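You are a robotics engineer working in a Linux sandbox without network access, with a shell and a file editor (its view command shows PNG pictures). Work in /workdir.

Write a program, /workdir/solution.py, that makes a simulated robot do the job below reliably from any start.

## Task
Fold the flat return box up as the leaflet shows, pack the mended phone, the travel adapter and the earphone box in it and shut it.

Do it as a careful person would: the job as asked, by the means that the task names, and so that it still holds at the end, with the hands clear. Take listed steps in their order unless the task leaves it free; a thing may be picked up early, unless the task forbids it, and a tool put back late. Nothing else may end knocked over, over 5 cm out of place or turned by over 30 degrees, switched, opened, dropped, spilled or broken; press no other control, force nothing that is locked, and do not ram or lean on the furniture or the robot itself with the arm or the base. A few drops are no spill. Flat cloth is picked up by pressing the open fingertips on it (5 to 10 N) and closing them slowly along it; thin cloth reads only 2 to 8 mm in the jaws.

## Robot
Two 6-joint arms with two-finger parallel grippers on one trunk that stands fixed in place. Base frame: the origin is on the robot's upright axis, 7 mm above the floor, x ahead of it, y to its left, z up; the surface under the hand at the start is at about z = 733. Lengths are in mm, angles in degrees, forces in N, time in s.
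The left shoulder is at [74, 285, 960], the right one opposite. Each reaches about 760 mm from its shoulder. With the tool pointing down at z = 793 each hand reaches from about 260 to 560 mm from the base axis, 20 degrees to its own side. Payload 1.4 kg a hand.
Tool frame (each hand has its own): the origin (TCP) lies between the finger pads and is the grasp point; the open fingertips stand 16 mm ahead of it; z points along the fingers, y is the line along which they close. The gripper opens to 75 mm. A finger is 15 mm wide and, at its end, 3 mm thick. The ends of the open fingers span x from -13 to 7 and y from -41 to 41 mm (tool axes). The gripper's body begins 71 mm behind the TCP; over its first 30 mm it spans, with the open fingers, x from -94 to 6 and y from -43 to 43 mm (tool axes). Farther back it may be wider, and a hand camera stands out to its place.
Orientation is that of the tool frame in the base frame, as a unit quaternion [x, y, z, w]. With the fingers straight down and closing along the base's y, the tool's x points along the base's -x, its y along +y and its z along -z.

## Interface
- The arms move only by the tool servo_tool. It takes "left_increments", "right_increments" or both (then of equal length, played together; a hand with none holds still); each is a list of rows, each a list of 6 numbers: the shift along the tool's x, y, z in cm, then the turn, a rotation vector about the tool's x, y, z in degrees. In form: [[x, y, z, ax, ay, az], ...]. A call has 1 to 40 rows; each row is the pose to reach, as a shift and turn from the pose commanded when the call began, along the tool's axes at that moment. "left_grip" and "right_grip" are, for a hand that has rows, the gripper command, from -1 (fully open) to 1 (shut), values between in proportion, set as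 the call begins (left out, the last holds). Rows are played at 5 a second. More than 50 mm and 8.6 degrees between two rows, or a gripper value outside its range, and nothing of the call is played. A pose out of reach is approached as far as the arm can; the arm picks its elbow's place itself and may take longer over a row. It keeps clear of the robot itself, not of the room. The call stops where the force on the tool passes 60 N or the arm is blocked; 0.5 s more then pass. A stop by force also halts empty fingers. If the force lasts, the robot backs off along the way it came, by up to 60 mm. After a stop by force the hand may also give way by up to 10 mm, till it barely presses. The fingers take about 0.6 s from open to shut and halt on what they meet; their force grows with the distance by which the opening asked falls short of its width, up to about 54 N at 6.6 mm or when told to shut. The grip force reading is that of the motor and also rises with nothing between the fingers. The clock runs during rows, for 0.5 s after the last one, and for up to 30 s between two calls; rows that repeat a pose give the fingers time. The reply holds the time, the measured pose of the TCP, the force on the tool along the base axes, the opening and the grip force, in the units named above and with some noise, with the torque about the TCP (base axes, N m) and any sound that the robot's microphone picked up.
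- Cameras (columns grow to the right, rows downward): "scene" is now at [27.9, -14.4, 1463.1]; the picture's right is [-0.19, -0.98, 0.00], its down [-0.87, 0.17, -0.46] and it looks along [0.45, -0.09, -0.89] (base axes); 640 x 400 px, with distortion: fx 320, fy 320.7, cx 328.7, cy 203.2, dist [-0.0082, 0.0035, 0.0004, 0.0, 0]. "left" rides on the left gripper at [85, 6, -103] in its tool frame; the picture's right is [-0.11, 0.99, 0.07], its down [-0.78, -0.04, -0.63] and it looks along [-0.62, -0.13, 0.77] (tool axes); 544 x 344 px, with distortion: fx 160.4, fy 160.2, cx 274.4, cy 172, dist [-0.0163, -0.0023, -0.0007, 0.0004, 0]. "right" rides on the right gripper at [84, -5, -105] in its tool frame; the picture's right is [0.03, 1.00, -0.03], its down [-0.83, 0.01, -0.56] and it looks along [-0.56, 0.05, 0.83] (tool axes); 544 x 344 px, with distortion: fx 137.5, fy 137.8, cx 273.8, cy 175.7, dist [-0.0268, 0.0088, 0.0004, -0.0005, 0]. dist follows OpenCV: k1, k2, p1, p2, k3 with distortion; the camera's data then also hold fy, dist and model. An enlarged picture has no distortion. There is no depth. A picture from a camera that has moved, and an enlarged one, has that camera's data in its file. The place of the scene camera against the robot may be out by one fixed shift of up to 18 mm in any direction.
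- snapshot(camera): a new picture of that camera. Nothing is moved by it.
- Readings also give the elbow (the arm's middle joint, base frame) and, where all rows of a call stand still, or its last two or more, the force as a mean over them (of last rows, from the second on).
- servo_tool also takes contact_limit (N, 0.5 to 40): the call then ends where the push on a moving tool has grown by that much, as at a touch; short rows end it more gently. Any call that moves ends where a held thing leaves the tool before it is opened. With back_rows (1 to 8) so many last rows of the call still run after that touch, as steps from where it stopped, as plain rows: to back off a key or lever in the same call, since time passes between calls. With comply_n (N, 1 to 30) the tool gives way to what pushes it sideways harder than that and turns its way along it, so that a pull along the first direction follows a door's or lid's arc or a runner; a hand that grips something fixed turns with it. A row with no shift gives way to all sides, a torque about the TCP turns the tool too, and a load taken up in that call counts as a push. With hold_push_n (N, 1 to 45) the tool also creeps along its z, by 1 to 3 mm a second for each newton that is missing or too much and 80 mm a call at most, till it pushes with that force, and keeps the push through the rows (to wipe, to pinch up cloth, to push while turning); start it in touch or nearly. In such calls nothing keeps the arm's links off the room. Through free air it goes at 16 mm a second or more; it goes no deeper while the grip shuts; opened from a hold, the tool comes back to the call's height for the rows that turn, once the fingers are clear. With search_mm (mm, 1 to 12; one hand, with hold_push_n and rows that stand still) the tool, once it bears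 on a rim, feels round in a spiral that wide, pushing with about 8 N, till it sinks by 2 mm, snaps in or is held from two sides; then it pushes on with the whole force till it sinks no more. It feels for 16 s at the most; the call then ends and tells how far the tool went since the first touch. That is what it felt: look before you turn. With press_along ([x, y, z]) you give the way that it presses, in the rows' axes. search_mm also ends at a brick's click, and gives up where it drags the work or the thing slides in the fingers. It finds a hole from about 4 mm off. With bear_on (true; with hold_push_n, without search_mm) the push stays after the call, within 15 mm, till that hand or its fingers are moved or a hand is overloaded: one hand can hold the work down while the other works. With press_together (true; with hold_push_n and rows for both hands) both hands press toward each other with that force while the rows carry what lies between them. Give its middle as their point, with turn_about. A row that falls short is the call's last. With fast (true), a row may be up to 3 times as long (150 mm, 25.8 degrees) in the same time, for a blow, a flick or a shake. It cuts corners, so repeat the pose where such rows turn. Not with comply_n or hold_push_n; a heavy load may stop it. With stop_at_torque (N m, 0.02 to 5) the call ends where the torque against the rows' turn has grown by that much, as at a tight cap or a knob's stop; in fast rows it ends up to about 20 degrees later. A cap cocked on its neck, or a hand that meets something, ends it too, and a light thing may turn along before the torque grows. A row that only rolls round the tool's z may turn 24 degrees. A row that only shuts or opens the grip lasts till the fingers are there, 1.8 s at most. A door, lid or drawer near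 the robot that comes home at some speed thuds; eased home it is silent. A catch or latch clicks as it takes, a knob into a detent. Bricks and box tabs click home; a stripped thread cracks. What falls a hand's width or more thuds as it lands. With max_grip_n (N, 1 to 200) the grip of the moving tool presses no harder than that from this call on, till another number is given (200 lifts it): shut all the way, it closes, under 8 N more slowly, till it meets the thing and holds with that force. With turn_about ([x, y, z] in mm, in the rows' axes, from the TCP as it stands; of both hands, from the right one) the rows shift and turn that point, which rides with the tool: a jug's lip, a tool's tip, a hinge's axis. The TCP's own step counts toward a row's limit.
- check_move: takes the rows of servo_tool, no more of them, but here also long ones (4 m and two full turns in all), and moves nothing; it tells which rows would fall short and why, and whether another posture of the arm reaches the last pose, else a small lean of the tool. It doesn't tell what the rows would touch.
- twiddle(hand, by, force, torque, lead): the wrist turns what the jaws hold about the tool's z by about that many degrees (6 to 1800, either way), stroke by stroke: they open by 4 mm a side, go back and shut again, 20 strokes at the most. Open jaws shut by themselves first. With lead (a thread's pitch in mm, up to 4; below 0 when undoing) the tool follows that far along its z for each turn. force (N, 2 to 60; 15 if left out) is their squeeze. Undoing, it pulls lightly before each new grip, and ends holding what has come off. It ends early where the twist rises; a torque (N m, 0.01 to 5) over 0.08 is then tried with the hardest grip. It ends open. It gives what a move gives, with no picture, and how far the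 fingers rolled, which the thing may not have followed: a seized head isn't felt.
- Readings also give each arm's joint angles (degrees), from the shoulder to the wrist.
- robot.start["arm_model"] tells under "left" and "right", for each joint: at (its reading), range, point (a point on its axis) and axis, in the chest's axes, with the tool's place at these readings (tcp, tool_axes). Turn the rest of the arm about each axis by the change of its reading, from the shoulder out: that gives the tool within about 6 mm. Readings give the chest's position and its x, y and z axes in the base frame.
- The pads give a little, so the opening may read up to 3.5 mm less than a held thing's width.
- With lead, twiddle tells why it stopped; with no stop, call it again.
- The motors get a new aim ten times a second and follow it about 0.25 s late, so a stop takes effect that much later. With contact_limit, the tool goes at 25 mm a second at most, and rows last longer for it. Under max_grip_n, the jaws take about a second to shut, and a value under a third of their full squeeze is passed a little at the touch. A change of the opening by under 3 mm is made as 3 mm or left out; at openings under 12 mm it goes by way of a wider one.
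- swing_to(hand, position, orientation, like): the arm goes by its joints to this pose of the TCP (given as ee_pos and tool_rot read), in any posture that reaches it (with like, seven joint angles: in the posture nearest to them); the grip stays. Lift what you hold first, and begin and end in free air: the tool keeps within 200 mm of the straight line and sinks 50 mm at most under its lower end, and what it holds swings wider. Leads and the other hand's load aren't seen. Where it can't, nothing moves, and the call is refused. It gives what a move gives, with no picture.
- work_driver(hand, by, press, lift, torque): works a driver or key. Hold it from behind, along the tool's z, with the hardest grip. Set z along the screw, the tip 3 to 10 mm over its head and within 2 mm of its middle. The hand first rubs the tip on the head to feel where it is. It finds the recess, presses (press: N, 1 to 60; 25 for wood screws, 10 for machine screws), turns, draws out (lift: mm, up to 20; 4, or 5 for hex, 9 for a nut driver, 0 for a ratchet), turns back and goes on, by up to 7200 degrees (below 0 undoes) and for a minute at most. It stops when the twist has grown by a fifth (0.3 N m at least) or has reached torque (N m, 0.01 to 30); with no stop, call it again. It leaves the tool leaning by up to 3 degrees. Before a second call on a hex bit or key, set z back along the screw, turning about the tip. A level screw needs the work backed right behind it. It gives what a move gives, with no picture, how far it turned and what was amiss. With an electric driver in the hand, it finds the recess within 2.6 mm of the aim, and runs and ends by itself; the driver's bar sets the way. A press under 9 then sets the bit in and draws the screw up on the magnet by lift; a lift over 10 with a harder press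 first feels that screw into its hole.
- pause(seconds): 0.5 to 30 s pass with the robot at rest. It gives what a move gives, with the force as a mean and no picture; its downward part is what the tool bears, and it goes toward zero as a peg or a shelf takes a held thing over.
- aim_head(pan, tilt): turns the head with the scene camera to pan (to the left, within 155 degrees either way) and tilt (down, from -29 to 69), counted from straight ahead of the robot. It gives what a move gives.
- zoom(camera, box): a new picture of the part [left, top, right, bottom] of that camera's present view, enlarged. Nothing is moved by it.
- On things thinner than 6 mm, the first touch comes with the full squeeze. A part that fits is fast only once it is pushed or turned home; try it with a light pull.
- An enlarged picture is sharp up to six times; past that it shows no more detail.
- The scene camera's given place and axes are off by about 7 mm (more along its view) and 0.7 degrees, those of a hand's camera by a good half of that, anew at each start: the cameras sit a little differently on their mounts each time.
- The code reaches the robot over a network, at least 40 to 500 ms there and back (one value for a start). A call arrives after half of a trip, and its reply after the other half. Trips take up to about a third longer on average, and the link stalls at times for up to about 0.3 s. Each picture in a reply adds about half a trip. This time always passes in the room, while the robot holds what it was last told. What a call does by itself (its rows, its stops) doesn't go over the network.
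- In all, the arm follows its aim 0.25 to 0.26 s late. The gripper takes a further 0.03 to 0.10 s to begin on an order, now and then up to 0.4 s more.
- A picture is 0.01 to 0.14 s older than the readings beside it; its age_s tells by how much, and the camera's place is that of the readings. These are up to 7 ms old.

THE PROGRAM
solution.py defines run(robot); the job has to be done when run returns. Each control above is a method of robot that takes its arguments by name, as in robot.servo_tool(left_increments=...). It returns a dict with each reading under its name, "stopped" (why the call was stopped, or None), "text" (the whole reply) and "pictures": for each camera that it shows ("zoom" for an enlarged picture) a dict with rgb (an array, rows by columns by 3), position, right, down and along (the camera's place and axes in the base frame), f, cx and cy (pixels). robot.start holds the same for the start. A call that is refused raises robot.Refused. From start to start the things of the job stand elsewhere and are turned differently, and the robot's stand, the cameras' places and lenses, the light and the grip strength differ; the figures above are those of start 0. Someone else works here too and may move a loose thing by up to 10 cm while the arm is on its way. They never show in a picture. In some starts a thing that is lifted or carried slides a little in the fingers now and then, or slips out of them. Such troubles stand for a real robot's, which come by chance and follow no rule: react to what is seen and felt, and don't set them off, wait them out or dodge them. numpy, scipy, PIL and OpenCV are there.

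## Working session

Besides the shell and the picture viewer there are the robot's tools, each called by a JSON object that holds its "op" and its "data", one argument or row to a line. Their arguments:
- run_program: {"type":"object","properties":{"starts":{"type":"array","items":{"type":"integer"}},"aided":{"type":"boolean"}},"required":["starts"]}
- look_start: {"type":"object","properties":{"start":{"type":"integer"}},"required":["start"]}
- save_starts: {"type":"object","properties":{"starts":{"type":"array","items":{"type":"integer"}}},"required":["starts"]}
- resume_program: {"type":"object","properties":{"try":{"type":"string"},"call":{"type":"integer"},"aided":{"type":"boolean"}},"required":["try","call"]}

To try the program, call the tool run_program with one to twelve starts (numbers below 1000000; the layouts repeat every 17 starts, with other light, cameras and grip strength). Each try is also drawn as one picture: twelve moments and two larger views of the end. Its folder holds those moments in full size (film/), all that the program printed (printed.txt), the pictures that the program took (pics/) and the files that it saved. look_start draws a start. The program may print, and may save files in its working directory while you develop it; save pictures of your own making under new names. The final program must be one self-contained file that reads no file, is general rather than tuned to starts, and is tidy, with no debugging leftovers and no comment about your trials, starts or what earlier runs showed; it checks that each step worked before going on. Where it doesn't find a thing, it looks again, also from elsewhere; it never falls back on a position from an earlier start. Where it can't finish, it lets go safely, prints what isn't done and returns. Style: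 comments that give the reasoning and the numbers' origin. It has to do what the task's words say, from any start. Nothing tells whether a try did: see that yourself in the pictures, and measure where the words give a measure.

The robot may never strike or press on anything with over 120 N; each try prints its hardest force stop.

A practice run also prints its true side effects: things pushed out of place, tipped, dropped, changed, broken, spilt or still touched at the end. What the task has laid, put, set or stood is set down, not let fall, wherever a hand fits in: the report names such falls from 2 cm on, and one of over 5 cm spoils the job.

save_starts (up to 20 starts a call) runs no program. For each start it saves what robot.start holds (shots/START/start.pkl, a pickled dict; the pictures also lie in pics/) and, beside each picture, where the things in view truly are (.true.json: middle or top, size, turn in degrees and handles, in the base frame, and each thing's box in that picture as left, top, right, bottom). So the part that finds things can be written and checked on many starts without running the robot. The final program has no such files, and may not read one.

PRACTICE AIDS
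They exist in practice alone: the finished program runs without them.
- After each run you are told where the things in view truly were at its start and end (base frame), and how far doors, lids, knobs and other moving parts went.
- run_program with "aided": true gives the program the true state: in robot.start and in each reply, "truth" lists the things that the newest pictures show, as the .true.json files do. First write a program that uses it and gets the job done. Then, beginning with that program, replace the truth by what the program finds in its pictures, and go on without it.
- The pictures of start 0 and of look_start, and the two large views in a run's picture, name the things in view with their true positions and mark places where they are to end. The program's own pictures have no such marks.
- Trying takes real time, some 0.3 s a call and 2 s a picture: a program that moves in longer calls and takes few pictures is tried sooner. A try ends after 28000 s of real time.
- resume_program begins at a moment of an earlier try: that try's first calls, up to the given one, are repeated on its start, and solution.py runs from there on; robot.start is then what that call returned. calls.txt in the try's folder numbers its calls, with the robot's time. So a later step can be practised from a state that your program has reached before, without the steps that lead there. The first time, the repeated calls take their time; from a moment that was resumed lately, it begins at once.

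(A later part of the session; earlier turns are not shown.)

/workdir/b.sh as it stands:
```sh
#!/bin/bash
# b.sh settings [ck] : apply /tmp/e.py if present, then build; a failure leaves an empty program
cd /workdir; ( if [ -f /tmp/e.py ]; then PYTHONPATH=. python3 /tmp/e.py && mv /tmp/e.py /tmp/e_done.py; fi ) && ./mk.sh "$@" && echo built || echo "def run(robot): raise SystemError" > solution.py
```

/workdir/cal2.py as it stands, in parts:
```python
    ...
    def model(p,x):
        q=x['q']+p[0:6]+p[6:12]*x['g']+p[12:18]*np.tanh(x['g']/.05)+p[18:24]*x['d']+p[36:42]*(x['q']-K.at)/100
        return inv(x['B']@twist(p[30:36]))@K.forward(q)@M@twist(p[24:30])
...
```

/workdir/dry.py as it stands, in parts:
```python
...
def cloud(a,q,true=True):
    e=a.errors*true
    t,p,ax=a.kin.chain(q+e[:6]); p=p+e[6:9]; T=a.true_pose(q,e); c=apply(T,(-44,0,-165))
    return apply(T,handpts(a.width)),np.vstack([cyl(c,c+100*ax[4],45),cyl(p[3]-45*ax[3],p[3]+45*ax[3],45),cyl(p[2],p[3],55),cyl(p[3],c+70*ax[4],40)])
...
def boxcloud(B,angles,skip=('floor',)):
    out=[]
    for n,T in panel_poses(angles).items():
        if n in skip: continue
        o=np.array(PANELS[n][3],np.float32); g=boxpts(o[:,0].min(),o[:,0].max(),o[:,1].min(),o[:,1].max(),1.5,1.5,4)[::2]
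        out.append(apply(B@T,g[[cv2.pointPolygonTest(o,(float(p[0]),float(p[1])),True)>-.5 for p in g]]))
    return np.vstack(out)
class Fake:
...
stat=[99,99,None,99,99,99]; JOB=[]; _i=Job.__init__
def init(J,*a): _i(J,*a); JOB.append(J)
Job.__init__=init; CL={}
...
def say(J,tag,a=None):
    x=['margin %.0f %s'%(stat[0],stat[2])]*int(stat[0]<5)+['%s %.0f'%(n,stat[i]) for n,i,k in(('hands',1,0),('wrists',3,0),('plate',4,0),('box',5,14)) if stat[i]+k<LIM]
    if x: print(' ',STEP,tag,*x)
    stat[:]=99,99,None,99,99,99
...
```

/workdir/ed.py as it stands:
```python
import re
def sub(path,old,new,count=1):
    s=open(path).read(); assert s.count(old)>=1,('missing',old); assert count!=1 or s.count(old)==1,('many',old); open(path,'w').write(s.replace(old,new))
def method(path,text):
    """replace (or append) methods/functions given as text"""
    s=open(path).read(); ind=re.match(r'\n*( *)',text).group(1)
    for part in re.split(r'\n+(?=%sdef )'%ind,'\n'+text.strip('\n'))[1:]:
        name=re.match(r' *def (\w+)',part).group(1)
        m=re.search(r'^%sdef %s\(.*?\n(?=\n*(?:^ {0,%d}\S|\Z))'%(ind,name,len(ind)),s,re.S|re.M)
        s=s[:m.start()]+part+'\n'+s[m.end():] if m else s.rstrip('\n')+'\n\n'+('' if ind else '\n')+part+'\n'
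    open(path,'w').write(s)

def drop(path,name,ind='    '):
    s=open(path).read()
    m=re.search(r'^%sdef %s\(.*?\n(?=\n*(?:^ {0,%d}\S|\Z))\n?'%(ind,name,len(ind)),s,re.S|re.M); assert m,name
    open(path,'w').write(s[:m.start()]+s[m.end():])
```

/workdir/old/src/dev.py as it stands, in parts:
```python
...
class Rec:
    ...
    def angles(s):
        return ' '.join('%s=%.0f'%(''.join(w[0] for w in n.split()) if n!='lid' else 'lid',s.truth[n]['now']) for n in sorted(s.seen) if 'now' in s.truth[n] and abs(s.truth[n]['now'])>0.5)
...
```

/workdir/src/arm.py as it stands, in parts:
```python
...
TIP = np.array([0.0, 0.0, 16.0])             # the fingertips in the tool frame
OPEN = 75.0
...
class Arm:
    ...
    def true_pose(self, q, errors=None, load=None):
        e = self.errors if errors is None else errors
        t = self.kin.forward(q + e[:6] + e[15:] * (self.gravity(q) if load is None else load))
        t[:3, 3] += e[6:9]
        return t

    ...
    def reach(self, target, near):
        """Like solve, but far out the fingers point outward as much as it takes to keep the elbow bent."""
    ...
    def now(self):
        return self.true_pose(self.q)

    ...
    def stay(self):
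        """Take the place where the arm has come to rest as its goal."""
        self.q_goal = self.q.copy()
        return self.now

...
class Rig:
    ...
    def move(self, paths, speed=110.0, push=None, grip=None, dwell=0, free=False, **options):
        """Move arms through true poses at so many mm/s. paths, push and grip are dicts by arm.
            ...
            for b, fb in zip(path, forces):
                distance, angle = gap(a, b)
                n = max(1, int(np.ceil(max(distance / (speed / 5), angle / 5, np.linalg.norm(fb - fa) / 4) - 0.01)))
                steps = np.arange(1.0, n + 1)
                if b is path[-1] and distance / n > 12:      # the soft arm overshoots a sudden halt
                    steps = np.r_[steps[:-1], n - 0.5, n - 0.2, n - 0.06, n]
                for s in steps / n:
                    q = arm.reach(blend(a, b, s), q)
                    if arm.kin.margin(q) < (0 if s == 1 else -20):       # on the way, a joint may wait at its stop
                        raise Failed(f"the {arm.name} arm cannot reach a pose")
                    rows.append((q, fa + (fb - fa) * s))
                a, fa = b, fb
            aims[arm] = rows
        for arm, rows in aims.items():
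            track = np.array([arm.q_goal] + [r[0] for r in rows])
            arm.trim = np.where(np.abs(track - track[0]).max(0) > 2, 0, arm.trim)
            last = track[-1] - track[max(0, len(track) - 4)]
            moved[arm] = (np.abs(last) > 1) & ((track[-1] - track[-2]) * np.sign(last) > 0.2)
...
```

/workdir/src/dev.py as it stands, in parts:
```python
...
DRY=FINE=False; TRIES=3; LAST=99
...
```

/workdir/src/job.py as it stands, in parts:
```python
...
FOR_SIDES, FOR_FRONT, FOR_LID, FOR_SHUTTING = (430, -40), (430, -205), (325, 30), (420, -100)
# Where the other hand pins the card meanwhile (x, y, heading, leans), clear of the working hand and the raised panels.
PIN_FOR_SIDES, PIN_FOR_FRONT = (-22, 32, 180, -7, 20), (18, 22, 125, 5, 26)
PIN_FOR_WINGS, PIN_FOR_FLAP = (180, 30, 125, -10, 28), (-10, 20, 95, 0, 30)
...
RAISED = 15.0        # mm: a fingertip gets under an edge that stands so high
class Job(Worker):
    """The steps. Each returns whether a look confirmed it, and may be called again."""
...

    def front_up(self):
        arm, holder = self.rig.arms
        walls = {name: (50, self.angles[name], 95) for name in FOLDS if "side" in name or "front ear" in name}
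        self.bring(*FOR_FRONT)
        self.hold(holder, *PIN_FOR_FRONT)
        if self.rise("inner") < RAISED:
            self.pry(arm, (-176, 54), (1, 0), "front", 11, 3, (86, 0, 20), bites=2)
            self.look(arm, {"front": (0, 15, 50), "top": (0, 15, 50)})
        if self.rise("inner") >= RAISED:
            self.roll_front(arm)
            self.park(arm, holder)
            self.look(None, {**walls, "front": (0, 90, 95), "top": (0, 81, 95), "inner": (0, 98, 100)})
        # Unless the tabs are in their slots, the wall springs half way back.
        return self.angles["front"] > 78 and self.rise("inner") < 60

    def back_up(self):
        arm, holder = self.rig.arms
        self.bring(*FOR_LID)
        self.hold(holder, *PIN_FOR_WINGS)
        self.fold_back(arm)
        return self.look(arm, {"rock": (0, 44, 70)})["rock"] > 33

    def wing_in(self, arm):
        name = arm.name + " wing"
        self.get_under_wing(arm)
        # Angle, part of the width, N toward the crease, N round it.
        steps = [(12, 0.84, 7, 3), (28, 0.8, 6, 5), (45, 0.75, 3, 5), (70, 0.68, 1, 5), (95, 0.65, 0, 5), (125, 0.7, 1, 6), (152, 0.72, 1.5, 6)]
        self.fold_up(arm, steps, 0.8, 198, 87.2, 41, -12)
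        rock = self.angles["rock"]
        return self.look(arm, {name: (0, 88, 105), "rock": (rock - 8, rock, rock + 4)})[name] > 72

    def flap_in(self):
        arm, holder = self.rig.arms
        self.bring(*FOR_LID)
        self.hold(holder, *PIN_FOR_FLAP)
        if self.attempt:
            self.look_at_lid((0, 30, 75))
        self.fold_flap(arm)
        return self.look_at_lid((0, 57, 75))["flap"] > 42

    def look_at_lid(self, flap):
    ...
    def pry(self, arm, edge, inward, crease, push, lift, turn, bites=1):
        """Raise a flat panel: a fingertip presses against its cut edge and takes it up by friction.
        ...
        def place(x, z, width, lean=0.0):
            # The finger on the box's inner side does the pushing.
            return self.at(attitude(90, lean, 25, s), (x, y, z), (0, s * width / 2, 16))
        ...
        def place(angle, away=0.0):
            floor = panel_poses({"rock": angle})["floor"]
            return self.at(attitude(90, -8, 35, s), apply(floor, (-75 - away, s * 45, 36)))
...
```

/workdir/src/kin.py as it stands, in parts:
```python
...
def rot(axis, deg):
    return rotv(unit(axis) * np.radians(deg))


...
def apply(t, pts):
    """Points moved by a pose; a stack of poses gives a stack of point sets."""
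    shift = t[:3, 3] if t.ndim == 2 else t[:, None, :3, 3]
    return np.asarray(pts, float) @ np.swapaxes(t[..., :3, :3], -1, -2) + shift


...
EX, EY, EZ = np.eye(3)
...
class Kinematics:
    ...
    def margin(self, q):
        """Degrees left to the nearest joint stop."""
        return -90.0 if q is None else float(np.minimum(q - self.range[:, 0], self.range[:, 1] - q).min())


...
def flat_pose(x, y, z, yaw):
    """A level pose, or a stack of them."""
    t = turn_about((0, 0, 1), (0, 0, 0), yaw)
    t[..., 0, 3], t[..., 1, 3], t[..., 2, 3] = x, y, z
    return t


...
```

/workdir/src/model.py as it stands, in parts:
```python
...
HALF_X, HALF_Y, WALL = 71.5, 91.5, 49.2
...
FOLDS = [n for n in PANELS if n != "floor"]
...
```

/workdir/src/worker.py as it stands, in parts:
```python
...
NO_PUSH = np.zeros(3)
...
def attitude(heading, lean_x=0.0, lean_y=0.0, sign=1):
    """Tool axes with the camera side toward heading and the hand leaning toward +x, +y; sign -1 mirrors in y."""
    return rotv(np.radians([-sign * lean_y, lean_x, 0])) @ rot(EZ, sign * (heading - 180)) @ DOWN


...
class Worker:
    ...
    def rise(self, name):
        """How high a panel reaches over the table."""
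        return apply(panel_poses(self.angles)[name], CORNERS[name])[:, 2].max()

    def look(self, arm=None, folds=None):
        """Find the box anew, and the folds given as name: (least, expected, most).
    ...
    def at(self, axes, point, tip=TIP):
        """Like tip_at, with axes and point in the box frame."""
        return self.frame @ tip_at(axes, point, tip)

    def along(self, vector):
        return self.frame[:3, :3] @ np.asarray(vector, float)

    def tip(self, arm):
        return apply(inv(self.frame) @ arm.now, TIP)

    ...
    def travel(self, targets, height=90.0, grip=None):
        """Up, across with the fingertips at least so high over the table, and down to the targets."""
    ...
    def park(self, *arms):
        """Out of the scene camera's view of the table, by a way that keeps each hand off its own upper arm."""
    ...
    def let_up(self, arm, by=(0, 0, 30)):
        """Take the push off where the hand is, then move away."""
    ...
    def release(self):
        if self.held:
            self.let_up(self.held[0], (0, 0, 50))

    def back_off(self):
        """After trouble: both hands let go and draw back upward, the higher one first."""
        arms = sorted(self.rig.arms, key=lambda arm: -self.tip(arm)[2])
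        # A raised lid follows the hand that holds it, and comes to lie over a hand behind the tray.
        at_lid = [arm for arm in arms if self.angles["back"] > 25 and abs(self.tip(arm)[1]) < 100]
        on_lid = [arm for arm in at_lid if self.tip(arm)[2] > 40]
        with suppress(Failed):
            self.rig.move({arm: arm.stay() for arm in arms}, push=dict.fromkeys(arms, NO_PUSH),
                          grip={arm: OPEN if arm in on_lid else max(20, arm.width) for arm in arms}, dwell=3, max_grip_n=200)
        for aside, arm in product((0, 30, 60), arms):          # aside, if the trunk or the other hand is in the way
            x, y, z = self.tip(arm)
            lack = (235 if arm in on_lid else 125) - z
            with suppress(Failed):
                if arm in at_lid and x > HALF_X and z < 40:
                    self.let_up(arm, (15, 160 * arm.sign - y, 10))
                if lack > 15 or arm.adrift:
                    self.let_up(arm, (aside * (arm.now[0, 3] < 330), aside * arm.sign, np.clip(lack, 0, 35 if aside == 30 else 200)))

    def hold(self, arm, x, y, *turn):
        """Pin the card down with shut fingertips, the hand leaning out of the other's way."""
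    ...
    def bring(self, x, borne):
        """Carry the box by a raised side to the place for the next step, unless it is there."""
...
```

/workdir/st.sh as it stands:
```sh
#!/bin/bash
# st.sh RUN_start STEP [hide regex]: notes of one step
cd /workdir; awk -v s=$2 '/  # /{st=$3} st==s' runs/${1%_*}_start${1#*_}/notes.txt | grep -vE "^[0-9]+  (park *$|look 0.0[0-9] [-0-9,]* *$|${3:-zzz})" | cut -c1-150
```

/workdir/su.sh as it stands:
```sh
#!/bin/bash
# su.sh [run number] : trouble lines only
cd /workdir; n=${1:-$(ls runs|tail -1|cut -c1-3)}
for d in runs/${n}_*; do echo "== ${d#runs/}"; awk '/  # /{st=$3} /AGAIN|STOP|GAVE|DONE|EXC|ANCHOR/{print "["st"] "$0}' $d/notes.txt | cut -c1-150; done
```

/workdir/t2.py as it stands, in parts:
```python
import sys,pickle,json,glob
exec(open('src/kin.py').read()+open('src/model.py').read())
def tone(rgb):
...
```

```bash
cd /workdir && grep -n "def margin" -A4 src/kin.py && cat > /tmp/e.py <<'EOF'
from ed import *
J='src/job.py'; W='src/worker.py'; M='src/model.py'; A='src/arm.py'
sub(A,'''                    if arm.kin.margin(q) < (0 if s == 1 else -20):       # on the way, a joint may wait at its stop
''','''                    # On the way, a joint may wait at its stop; the roll may fall a tenth short, since it doesn't move the tips.
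                    if q is None or arm.kin.margin(q * (1, 1, 1, 1, 1, 0.9)) < (0 if s == 1 else -20):
''')
sub(J,'''PIN_FOR_SIDES, PIN_FOR_FRONT = (-22, 32, 180, -7, 20), (18, 22, 125, 5, 26)''','''PIN_FOR_SIDES, PIN_FOR_FRONT, PIN_FOR_ROLL = (-22, 32, 180, -7, 20), (10, -15, 125, 0, 26), (24, 32, 125, 5, 31)''')
method(J,'''    def front_up(self):
        arm, holder = self.rig.arms
        walls = {name: (50, self.angles[name], 95) for name in FOLDS if "side" in name or "front ear" in name}
        self.bring(*FOR_FRONT)
        if self.rise("inner") < RAISED:
            self.hold(holder, *PIN_FOR_FRONT)
            self.pry(arm, (-176, 54), (1, 0), "front", 11, 3, (86, 0, 20), bites=2)
            self.look(arm, {"front": (0, 15, 50), "top": (0, 15, 50)})
            if self.rise("inner") < RAISED:
                return False
        self.hold(holder, *PIN_FOR_ROLL)
        try:
            self.roll_front(arm)
            self.click_home(arm, holder)
        finally:          # unlatched, the wall springs open and would wedge itself in the jaws
            self.rig.move({arm: arm.stay()}, push={arm: NO_PUSH}, grip={arm: 70}, dwell=4, max_grip_n=200)
        self.let_up(arm, (0, 0, 115 - self.tip(arm)[2]))
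        self.say("off", arm)  # DEV
        self.park(arm, holder)
        self.look(None, {**walls, "front": (0, 90, 95), "top": (0, 81, 95), "inner": (0, 98, 100)})
        # Tabs that only stand on the floor look the same as those in their slots, but they haven't clicked.
        return self.angles["front"] > 78 and self.rise("inner") < 60 and "click" in self.rig.heard

    def on_front(self, arm, x, z, width, lean):
        """The pose with the jaws across the front wall, and the fingertip on the box's inner side at x, z."""
        return self.at(rot(EY, lean) @ attitude(90, 0, 25, arm.sign), (x, arm.sign * 55, z), (0, arm.sign * width / 2, 16))

    def roll_front(self, arm):
        """Raise the front wall, and push its top and inner wall over and down until the jaws stand astride it."""
        rig = self.rig
        if self.angles["inner"] < 25:
            self.travel({arm: self.on_front(arm, -190, 6, 0, -5)}, height=self.rise("inner") + 25, grip=0)
            path = [(-172, 4, 0, -10), (-155, 28, 0, -16), (-128, 52, 0, -20), (-100, 70, 0, -20)]
            over = [(-85, 82, 30, -20, 2, 0), (-68, 86, 64, -20, 3, 0), (-50, 86, 64, -18, 3, 1), (-36, 76, 64, -16, 3, 4), (-29, 62, 64, -14, 3, 6)]
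        else:          # folded before and sprung half way back: the outer finger raises it
            self.travel({arm: self.on_front(arm, -44, 45, 72, -14)}, height=110, grip=72)
            path = [(-30, 52, 72, -16), (-12, 64, 72, -24)]
            over = [(-32, 60, 48, -26, 5, 0)]
        rig.move({arm: [self.on_front(arm, *p) for p in path]}, push={arm: self.along((3, 0, 0))}, speed=60)
        self.say("front up", arm)  # DEV
        self.angles.update(front=52, top=56, inner=50)          # where it springs back to
        # At the end the hand leans inward and stops bearing down: the tabs have to ride up 2 mm over the floor.
        for *place, inward, down in over + [(-29, 47, 58, -10, 3, 9), (-34, 35, 45, -3, 3, 9), (-43, 26, 32, 5, 3, 7), (-55, 23, 19, 7, 3, 2)]:
            rig.move({arm: self.on_front(arm, *place)}, push={arm: self.along((inward, 0, -down))}, grip={arm: place[2]}, speed=45)
            self.say("roll", arm)  # DEV

    def click_home(self, arm, presser):
        """The jaws squeeze the double wall, which brings the tabs over their slots, and the other hand presses on its top."""
        rig, axes = self.rig, attitude(180, 0, 22, presser.sign)
        for turn in range(3):
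            rig.move({arm: self.on_front(arm, -64, 23, 5, 7)}, push={arm: self.along((2, 0, 0))}, grip={arm: 0}, dwell=5, max_grip_n=30 + 10 * turn)
            self.say("squeeze", arm)  # DEV
            rig.move({arm: self.on_front(arm, -63.5, 22, 9, 1)}, push={arm: -3 * EZ}, grip={arm: 0}, dwell=1, max_grip_n=18)
            self.say("held", arm)  # DEV
            if not turn:
                self.release()
                self.travel({presser: self.at(axes, (-64, presser.sign * 50, 68))}, height=80)
            rig.move({presser: self.at(axes, (-64, presser.sign * 50, 52))}, speed=35)
            for force in (12, 26, 42):
                rig.move({presser: presser.goal}, push={presser: -force * EZ}, dwell=1)
                self.say("press", presser)  # DEV
            # Sticky pads hold the inner wall up; by now the slots keep the tabs.
            rig.move({arm: arm.stay()}, push={arm: NO_PUSH}, grip={arm: 19}, dwell=4, max_grip_n=200)
            self.say("loose", arm)  # DEV
            self.let_up(presser, (0, 0, 25))
            self.say("pressed", presser)  # DEV
            if "click" in rig.heard or DRY:
                return
''')
sub(J,' or DRY:',':')
method(W,'''    def back_off(self):
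        """After trouble: both hands let go and draw back upward, the higher one first."""
        rig, arms = self.rig, sorted(self.rig.arms, key=lambda arm: -self.tip(arm)[2])
        # A raised lid follows the hand that holds it, and comes to lie over a hand behind the tray.
        at_lid = [arm for arm in arms if self.angles["back"] > 25 and abs(self.tip(arm)[1]) < 100]
        on_lid = [arm for arm in at_lid if self.tip(arm)[2] > 40]
        with suppress(Failed):
            rig.move({arm: arm.stay() for arm in arms}, push=dict.fromkeys(arms, NO_PUSH),
                     grip={arm: OPEN if arm in on_lid else arm.width + 25 for arm in arms if arm.width > 1 or arm in on_lid}, dwell=4, max_grip_n=200)
        for aside, arm in product((0, 30, 60), arms):          # aside, if the trunk or the other hand is in the way
            x, y, z = self.tip(arm)
            lack = (235 if arm in on_lid else 125) - z
            with suppress(Failed):
                if arm in at_lid and x > HALF_X and z < 40:
                    self.let_up(arm, (15, 160 * arm.sign - y, 10))
                if lack > 15 or arm.adrift:
                    self.let_up(arm, (aside * (arm.now[0, 3] < 330), aside * arm.sign, np.clip(lack, 0, 35 if aside == 30 else 200)))
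''')
sub(W,"grip={arm: OPEN if arm in on_lid else arm.width + 25 for arm in arms if arm.width > 1 or arm in on_lid}","grip={arm: OPEN if arm in on_lid else arm.width + 20 for arm in arms}")
EOF
./b.sh "TRIES=4"; for o in 0,0 0,-62 0,50 15,0; do echo $o; OFF=$o python3 dry.py "[3,4,5,6,7]" 4 | uniq; done
```

```text
112:    def margin(self, q):
113-        """Degrees left to the nearest joint stop."""
114-        return -90.0 if q is None else float(np.minimum(q - self.range[:, 0], self.range[:, 1] - q).min())
115-
116-
built
0,0
layout 4
  4 ear wrists 16
  5 ear wrists 14
  7 lift wrists 15
  7 hold box 1
  7 front up box 1
  7 roll box 1
0,-62
layout 4
  3 ear margin -1 ('right', [10.0, 8.0, 131.0, 36.0, 68.0, -119.0])
  4 ear wrists 12
  4 ear free 0 wrists 12
  5 ear wrists 5
  7 lift wrists 9
  7 lift wrists 8
  7 let go wrists 9
  7 hold box 1
  7 front up box 1
  7 roll box 1
0,50
layout 4
  7 lift wrists 13
  7 hold box 1
  7 front up box 1
  7 roll box 1
15,0
layout 4
  4 ear wrists 16
  4 ear free 0 wrists 16
  5 ear wrists 15
  7 lift wrists 13
  7 hold box 1
  7 front up box 1
  7 roll box 1Traceback (most recent call last):
  File "/workdir/dry.py", line 97, in <module>
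    if STEP in which: f(*a)
                      ~^^^^
  File "<string>", line 1146, in front_up
  File "<string>", line 1671, in click_home
  File "<string>", line 759, in move
  File "/workdir/dry.py", line 42, in play
    for a,w in (grips or {}).items(): a.width=w if o.get('max_grip_n',200)==200 else 3 if o['max_grip_n']==20 else ITEM.size[1]
                                                                                                                   ^^^^
NameError: name 'ITEM' is not defined. Did you mean: 'Item'?
Traceback (most recent call last):
  File "/workdir/dry.py", line 97, in <module>
    if STEP in which: f(*a)
                      ~^^^^
  File "<string>", line 1146, in front_up
  File "<string>", line 1671, in click_home
  File "<string>", line 759, in move
  File "/workdir/dry.py", line 42, in play
    for a,w in (grips or {}).items(): a.width=w if o.get('max_grip_n',200)==200 else 3 if o['max_grip_n']==20 else ITEM.size[1]
                                                                                                                   ^^^^
NameError: name 'ITEM' is not defined. Did you mean: 'Item'?
Traceback (most recent call last):
  File "/workdir/dry.py", line 97, in <module>
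    if STEP in which: f(*a)
                      ~^^^^
  File "<string>", line 1146, in front_up
  File "<string>", line 1671, in click_home
  File "<string>", line 759, in move
  File "/workdir/dry.py", line 42, in play
    for a,w in (grips or {}).items(): a.width=w if o.get('max_grip_n',200)==200 else 3 if o['max_grip_n']==20 else ITEM.size[1]
                                                                                                                   ^^^^
NameError: name 'ITEM' is not defined. Did you mean: 'Item'?
Traceback (most recent call last):
  File "/workdir/dry.py", line 97, in <module>
    if STEP in which: f(*a)
                      ~^^^^
  File "<string>", line 1146, in front_up
  File "<string>", line 1671, in click_home
  File "<string>", line 759, in move
  File "/workdir/dry.py", line 42, in play
    for a,w in (grips or {}).items(): a.width=w if o.get('max_grip_n',200)==200 else 3 if o['max_grip_n']==20 else ITEM.size[1]
                                                                                                                   ^^^^
NameError: name 'ITEM' is not defined. Did you mean: 'Item'?
```

```bash
cd /workdir && sed -i "s/3 if o\['max_grip_n'\]==20 else ITEM.size\[1\]/3 if STEP not in (13,14,15) or o['max_grip_n']==20 else ITEM.size[1]/; s/^def init(J,\*a): _i(J,\*a); JOB.append(J)/def init(J,*a): _i(J,*a); JOB.append(J); J.rig.heard='click'/" dry.py && cat > t6.py <<'EOF'
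from dry import *
J=Job(Fake(4)); L,R=J.rig.arms; A=dict.fromkeys([n for n in FOLDS if 'side' in n or 'ear' in n],88)
def ev(lp,pin,A,offs=((430,-10),(430,-55),(430,30))):
    out=[]
    for o in offs:
        J.box=flat_pose(*o,737,0); key=(o,id(lp))
        if key not in CL:
            C=[]
            for f,w in lp:
                L.width=w; q=L.reach(f(),L.q); C.append(cloud(L,q))
            CL[key]=[cKDTree(np.vstack([c[i] for c in C])) for i in (0,1)]+[cKDTree(boxcloud(J.box,A))]
        h,w,b=CL[key]; x,y,*t=pin; R.width=0; q=R.reach(J.at(attitude(*t,-1),(x,-y,2)),R.q)
        if R.margin(q)<5: return -9,-9,-9
        c=cloud(R,q); P=c[0][np.linalg.norm(c[0]-apply(R.true_pose(q),TIP),axis=1)>25]; D=lambda t,p:t.query(p,distance_upper_bound=70)[0].min()
        out.append((D(h,c[0]),min(D(w,np.vstack(c)),D(h,c[1])),D(b,P)))
    return np.minimum(np.min(out,0),70)
roll=[(lambda p=p:J.on_front(L,*p),p[2]) for p in[(-29,47,58,-10),(-34,35,45,-3),(-43,26,32,5),(-55,23,19,7)]]
pry=[(lambda:J.at(attitude(86,0,20),(-118,57,87)),14)]
print('old',ev(roll,(18,22,125,5,26),A).round())
res=[(min(e[0],e[1],4*e[2]),p,e.round()) for p in product((15,25),(22,32,40),(95,110,125),(0,6),(20,26)) for e in [np.array(ev(roll,p,A))]]
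for r in sorted(res,key=lambda r:-r[0])[:6]: print(r[1:])
for p in product((18,),(-15,0),(110,125),(5,),(26,32)): print(p,ev(pry,p,A).round())
EOF
python3 t6.py
```

```text
old [22. 34.  9.]
((25, 40, 125, 6, 20), array([32., 38.,  8.]))
((25, 32, 125, 6, 20), array([28., 32., 10.]))
((25, 40, 125, 0, 26), array([30., 44.,  6.]))
((25, 32, 125, 0, 26), array([25., 37.,  6.]))
((25, 40, 110, 6, 26), array([24., 43.,  8.]))
((15, 40, 125, 6, 20), array([24., 33.,  8.]))
(18, -15, 110, 5, 26) [70. 16. 17.]
(18, -15, 110, 5, 32) [70. 27. 10.]
(18, -15, 125, 5, 26) [70. 21. 12.]
(18, -15, 125, 5, 32) [70. 33. 10.]
(18, 0, 110, 5, 26) [70. 25. 10.]
(18, 0, 110, 5, 32) [70. 37.  5.]
(18, 0, 125, 5, 26) [70. 32. 10.]
(18, 0, 125, 5, 32) [70. 42.  5.]
```

```bash
cd /workdir && sed -i 's/(10, -15, 125, 0, 26), (24, 32, 125, 5, 31)/(18, -5, 125, 5, 28), (25, 39, 125, 4, 22)/' src/job.py && ./b.sh "TRIES=3" runs/084_start34/ck_07_142.txt; for o in 0,0 0,-50 0,40; do OFF=$o python3 dry.py "[7]" 4 | uniq; done
```

```text
built
layout 4
layout 4
layout 4
```

{"op": "resume_program", "data": {
  "try": "084_start34",
  "call": 142,
  "aided": true
}}

```text
start 34: the program ran to its end; ended at 678 s after 130 calls; force stops 1, the hardest at 62 N; side effects: none; picture: runs/085_start34/film.png
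truly, at the start (base frame, mm): flat return box middle [382.0, 5.0, 735.0], turned -134.0 degrees; mended phone middle [324.0, 227.0, 742.0], turned 143.0 degrees; flat return box inside top [383.0, 4.0, 736.0], turned -134.0 degrees; travel adapter middle [528.0, -341.0, 745.0], turned 60.0 degrees; earphone box middle [386.0, -300.0, 743.0], turned -143.0 degrees; flat return box right front ear middle [232.0, -11.0, 735.0], turned to -0.0 degrees (shut 90.0, open 0.0); flat return box front wall middle [313.0, 72.0, 735.0], turned to -0.0 degrees (shut 90.0, open 0.0); flat return box wall top middle [293.0, 91.0, 735.0], turned to -0.0 degrees (shut 90.0, open 0.0); flat return box inner wall middle [273.0, 110.0, 735.0], turned to -0.0 degrees (shut 90.0, open 0.0); flat return box right side middle [302.0, -79.0, 735.0], turned to 0.0 degrees (shut 90.0, open 0.0); flat return box left front ear middle [393.0, 156.0, 735.0], turned to -0.0 degrees (shut 90.0, open 0.0); flat return box right back ear middle [371.0, -145.0, 735.0], turned to 0.0 degrees (shut 90.0, open 0.0); flat return box back wall middle [452.0, -62.0, 735.0], turned to -0.0 degrees (shut 90.0, open 0.0); flat return box left side middle [463.0, 88.0, 735.0], turned to 0.0 degrees (shut 90.0, open 0.0); flat return box right lid wing middle [446.0, -203.0, 735.0], turned to 0.0 degrees (shut 90.0, open 0.0); flat return box left back ear middle [532.0, 22.0, 735.0], turned to 0.0 degrees (shut 90.0, open 0.0)
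truly, at the end (base frame, mm): flat return box middle [460.0, -3.0, 735.0], turned -90.0 degrees; mended phone middle [322.0, 227.0, 742.0], turned 141.0 degrees; flat return box inside top [462.0, -3.0, 736.0], turned -90.0 degrees; travel adapter middle [528.0, -341.0, 745.0], turned 60.0 degrees; earphone box middle [386.0, -300.0, 743.0], turned -143.0 degrees; blue charging lead middle [325.0, 347.0, 736.0]; green charging lead middle [322.0, 496.0, 736.0]; narrow green plug middle [410.0, 443.0, 737.0], turned -97.0 degrees; narrow blue plug middle [422.0, 335.0, 737.0], turned -84.0 degrees; wide blue plug middle [438.0, 354.0, 738.0], turned -93.0 degrees; wide green plug middle [440.0, 508.0, 738.0], turned -96.0 degrees; charger switch middle [545.0, 575.0, 796.0], slid to 0.0 (shut 0.0, open 14.0); flat return box right front ear middle [390.0, -65.0, 759.0], turned to 87.6 degrees (shut 90.0, open 0.0); flat return box right side middle [459.0, -94.0, 760.0], turned to 90.2 degrees (shut 90.0, open 0.0); flat return box left front ear middle [391.0, 60.0, 759.0], turned to 87.5 degrees (shut 90.0, open 0.0); flat return box left side middle [461.0, 88.0, 760.0], turned to 90.2 degrees (shut 90.0, open 0.0)
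truly, parts that move: flat return box right front ear turns from 90 (shut) to 0 (open) degrees: -0 at the start, -76.1 to 149.6 on the way, 87.6 at the end; flat return box front wall turns from 90 (shut) to 0 (open) degrees: -0 at the start, -0 to 90.6 on the way, 52.1 at the end; flat return box wall top turns from 90 (shut) to 0 (open) degrees: -0 at the start, -0.1 to 98.4 on the way, 44.3 at the end; flat return box inner wall turns from 90 (shut) to 0 (open) degrees: -0 at the start, -0 to 89.8 on the way, 52.5 at the end; flat return box right side turns from 90 (shut) to 0 (open) degrees: 0 at the start, 0 to 160.3 on the way, 90.2 at the end; flat return box left front ear turns from 90 (shut) to 0 (open) degrees: -0 at the start, -76.1 to 149.2 on the way, 87.5 at the end; flat return box right back ear turns from 90 (shut) to 0 (open) degrees: 0 at the start, -76 to 150.7 on the way, 87.9 at the end; flat return box back wall turns from 90 (shut) to 0 (open) degrees: -0 at the start, -0.9 to 3.6 on the way, -0.1 at the end
```

```bash
cd /workdir && ./su.sh; ./st.sh 085_34 7 "open|bear|bitten" | awk '{print} /AGAIN/{exit}'
```

```text
== 085_start34
[7] 206 STOP stopped in row 5 (right hand): the force on the tool passed its limit at 62 N (the readings are from after the stop); the commanded pose 
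[7] 212 AGAIN front_up a move was cut short: stopped in row 5 (right hand): the force on the tool passed its limit at 62 N (the readings are from afte
[7] 219 AGAIN front_up the finger does not pin the card where it should
[7] 271 AGAIN front_up it did not hold
[7] 271 GAVE UP 7 rolling the front wall over
142  # 7 front_up 428,-1,3
146  hold r 11,3,-5 F 2,-6,30 
153  lift l -184,57,8 F -12,1,-1 w13 top=2 inner=2 
160  lift l -184,55,8 F -12,1,0 w13 
161  lift l -141,57,84 F -5,2,1 w14 front=42 top=14 inner=13 
163  let go l -162,58,95 F 1,-1,-1 w14 front=15 top=-0 inner=0 
165 LOOK! 0.01 0,-1,0 front 10/15 top 10/-0
169  hold r 19,-43,-5 F 0,-4,30 
172  front up l -93,53,75 F -2,0,-2 front=72 top=6 inner=5 ls=90 
173  roll l -97,54,76 F -1,0,-1 w30 front=82 
174  roll l -98,55,75 F -4,2,-1 w64 front=90 lfe=90 rfe=90 
175  roll l -87,55,73 F -6,1,2 w64 top=18 inner=12 
176  roll l -74,56,62 F -4,0,3 w64 top=49 
177  roll l -68,56,47 F -5,0,4 w64 top=79 
178  roll l -56,58,35 F -2,0,4 w58 top=97 
179  roll l -49,58,29 F -3,1,7 w44 inner=22 
180  roll l -55,57,26 F -6,1,8 w32 inner=42 
181  roll l -61,56,27 F -6,1,6 w22 inner=60 
182  squeeze l -61,55,27 F -3,2,6 w21 
183  held l -64,55,27 F 1,1,4 w19 inner=63 
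187  press r -65,-53,47 F 1,1,14 
188  press r -68,-55,44 F -1,0,28 
189  press r -71,-56,38 F 0,1,40 
190  loose l -64,56,28 F 1,-2,1 w20 
191  pressed r -70,-59,61 F 0,0,-2 
192  squeeze l -45,51,36 F -4,0,7 w17 top=90 inner=70 rock=3 BOX 18,-6,1 
193  held l -52,51,28 F 3,0,3 w17 rock=0 BOX 16,-5,0 
195  press r -67,-56,42 F 0,0,11 inner=72 BOX 16,-5,0 
196  press r -69,-58,40 F -1,1,25 BOX 16,-5,0 
197  press r -73,-60,34 F 0,1,38 BOX 16,-5,0 
198  loose l -50,51,31 F 1,0,1 w18 front=88 top=86 BOX 16,-5,0 
199  pressed r -75,-59,59 F 0,0,-2 rs=90 BOX 16,-5,0 
200  squeeze l -39,48,39 F -5,1,6 w14 inner=82 rock=4 BOX 26,-9,0 
201  held l -49,48,32 F 3,-1,5 w14 top=81 inner=86 rock=1 BOX 21,-8,0 
203  press r -61,-52,46 F 0,-1,11 BOX 21,-8,0 
204  press r -62,-53,44 F -1,-1,26 BOX 21,-8,0 
205  press r -66,-56,37 F -1,0,37 BOX 21,-7,0 
206 STOP stopped in row 5 (right hand): the force on the tool passed its limit at 62 N (the readings are from after the stop); the commanded pose is n
207 AT front_up:1146 click_home:1683 move:759 play:727
212 AGAIN front_up a move was cut short: stopped in row 5 (right hand): the force on the tool passed its limit at 62 N (the readings are from after th
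```

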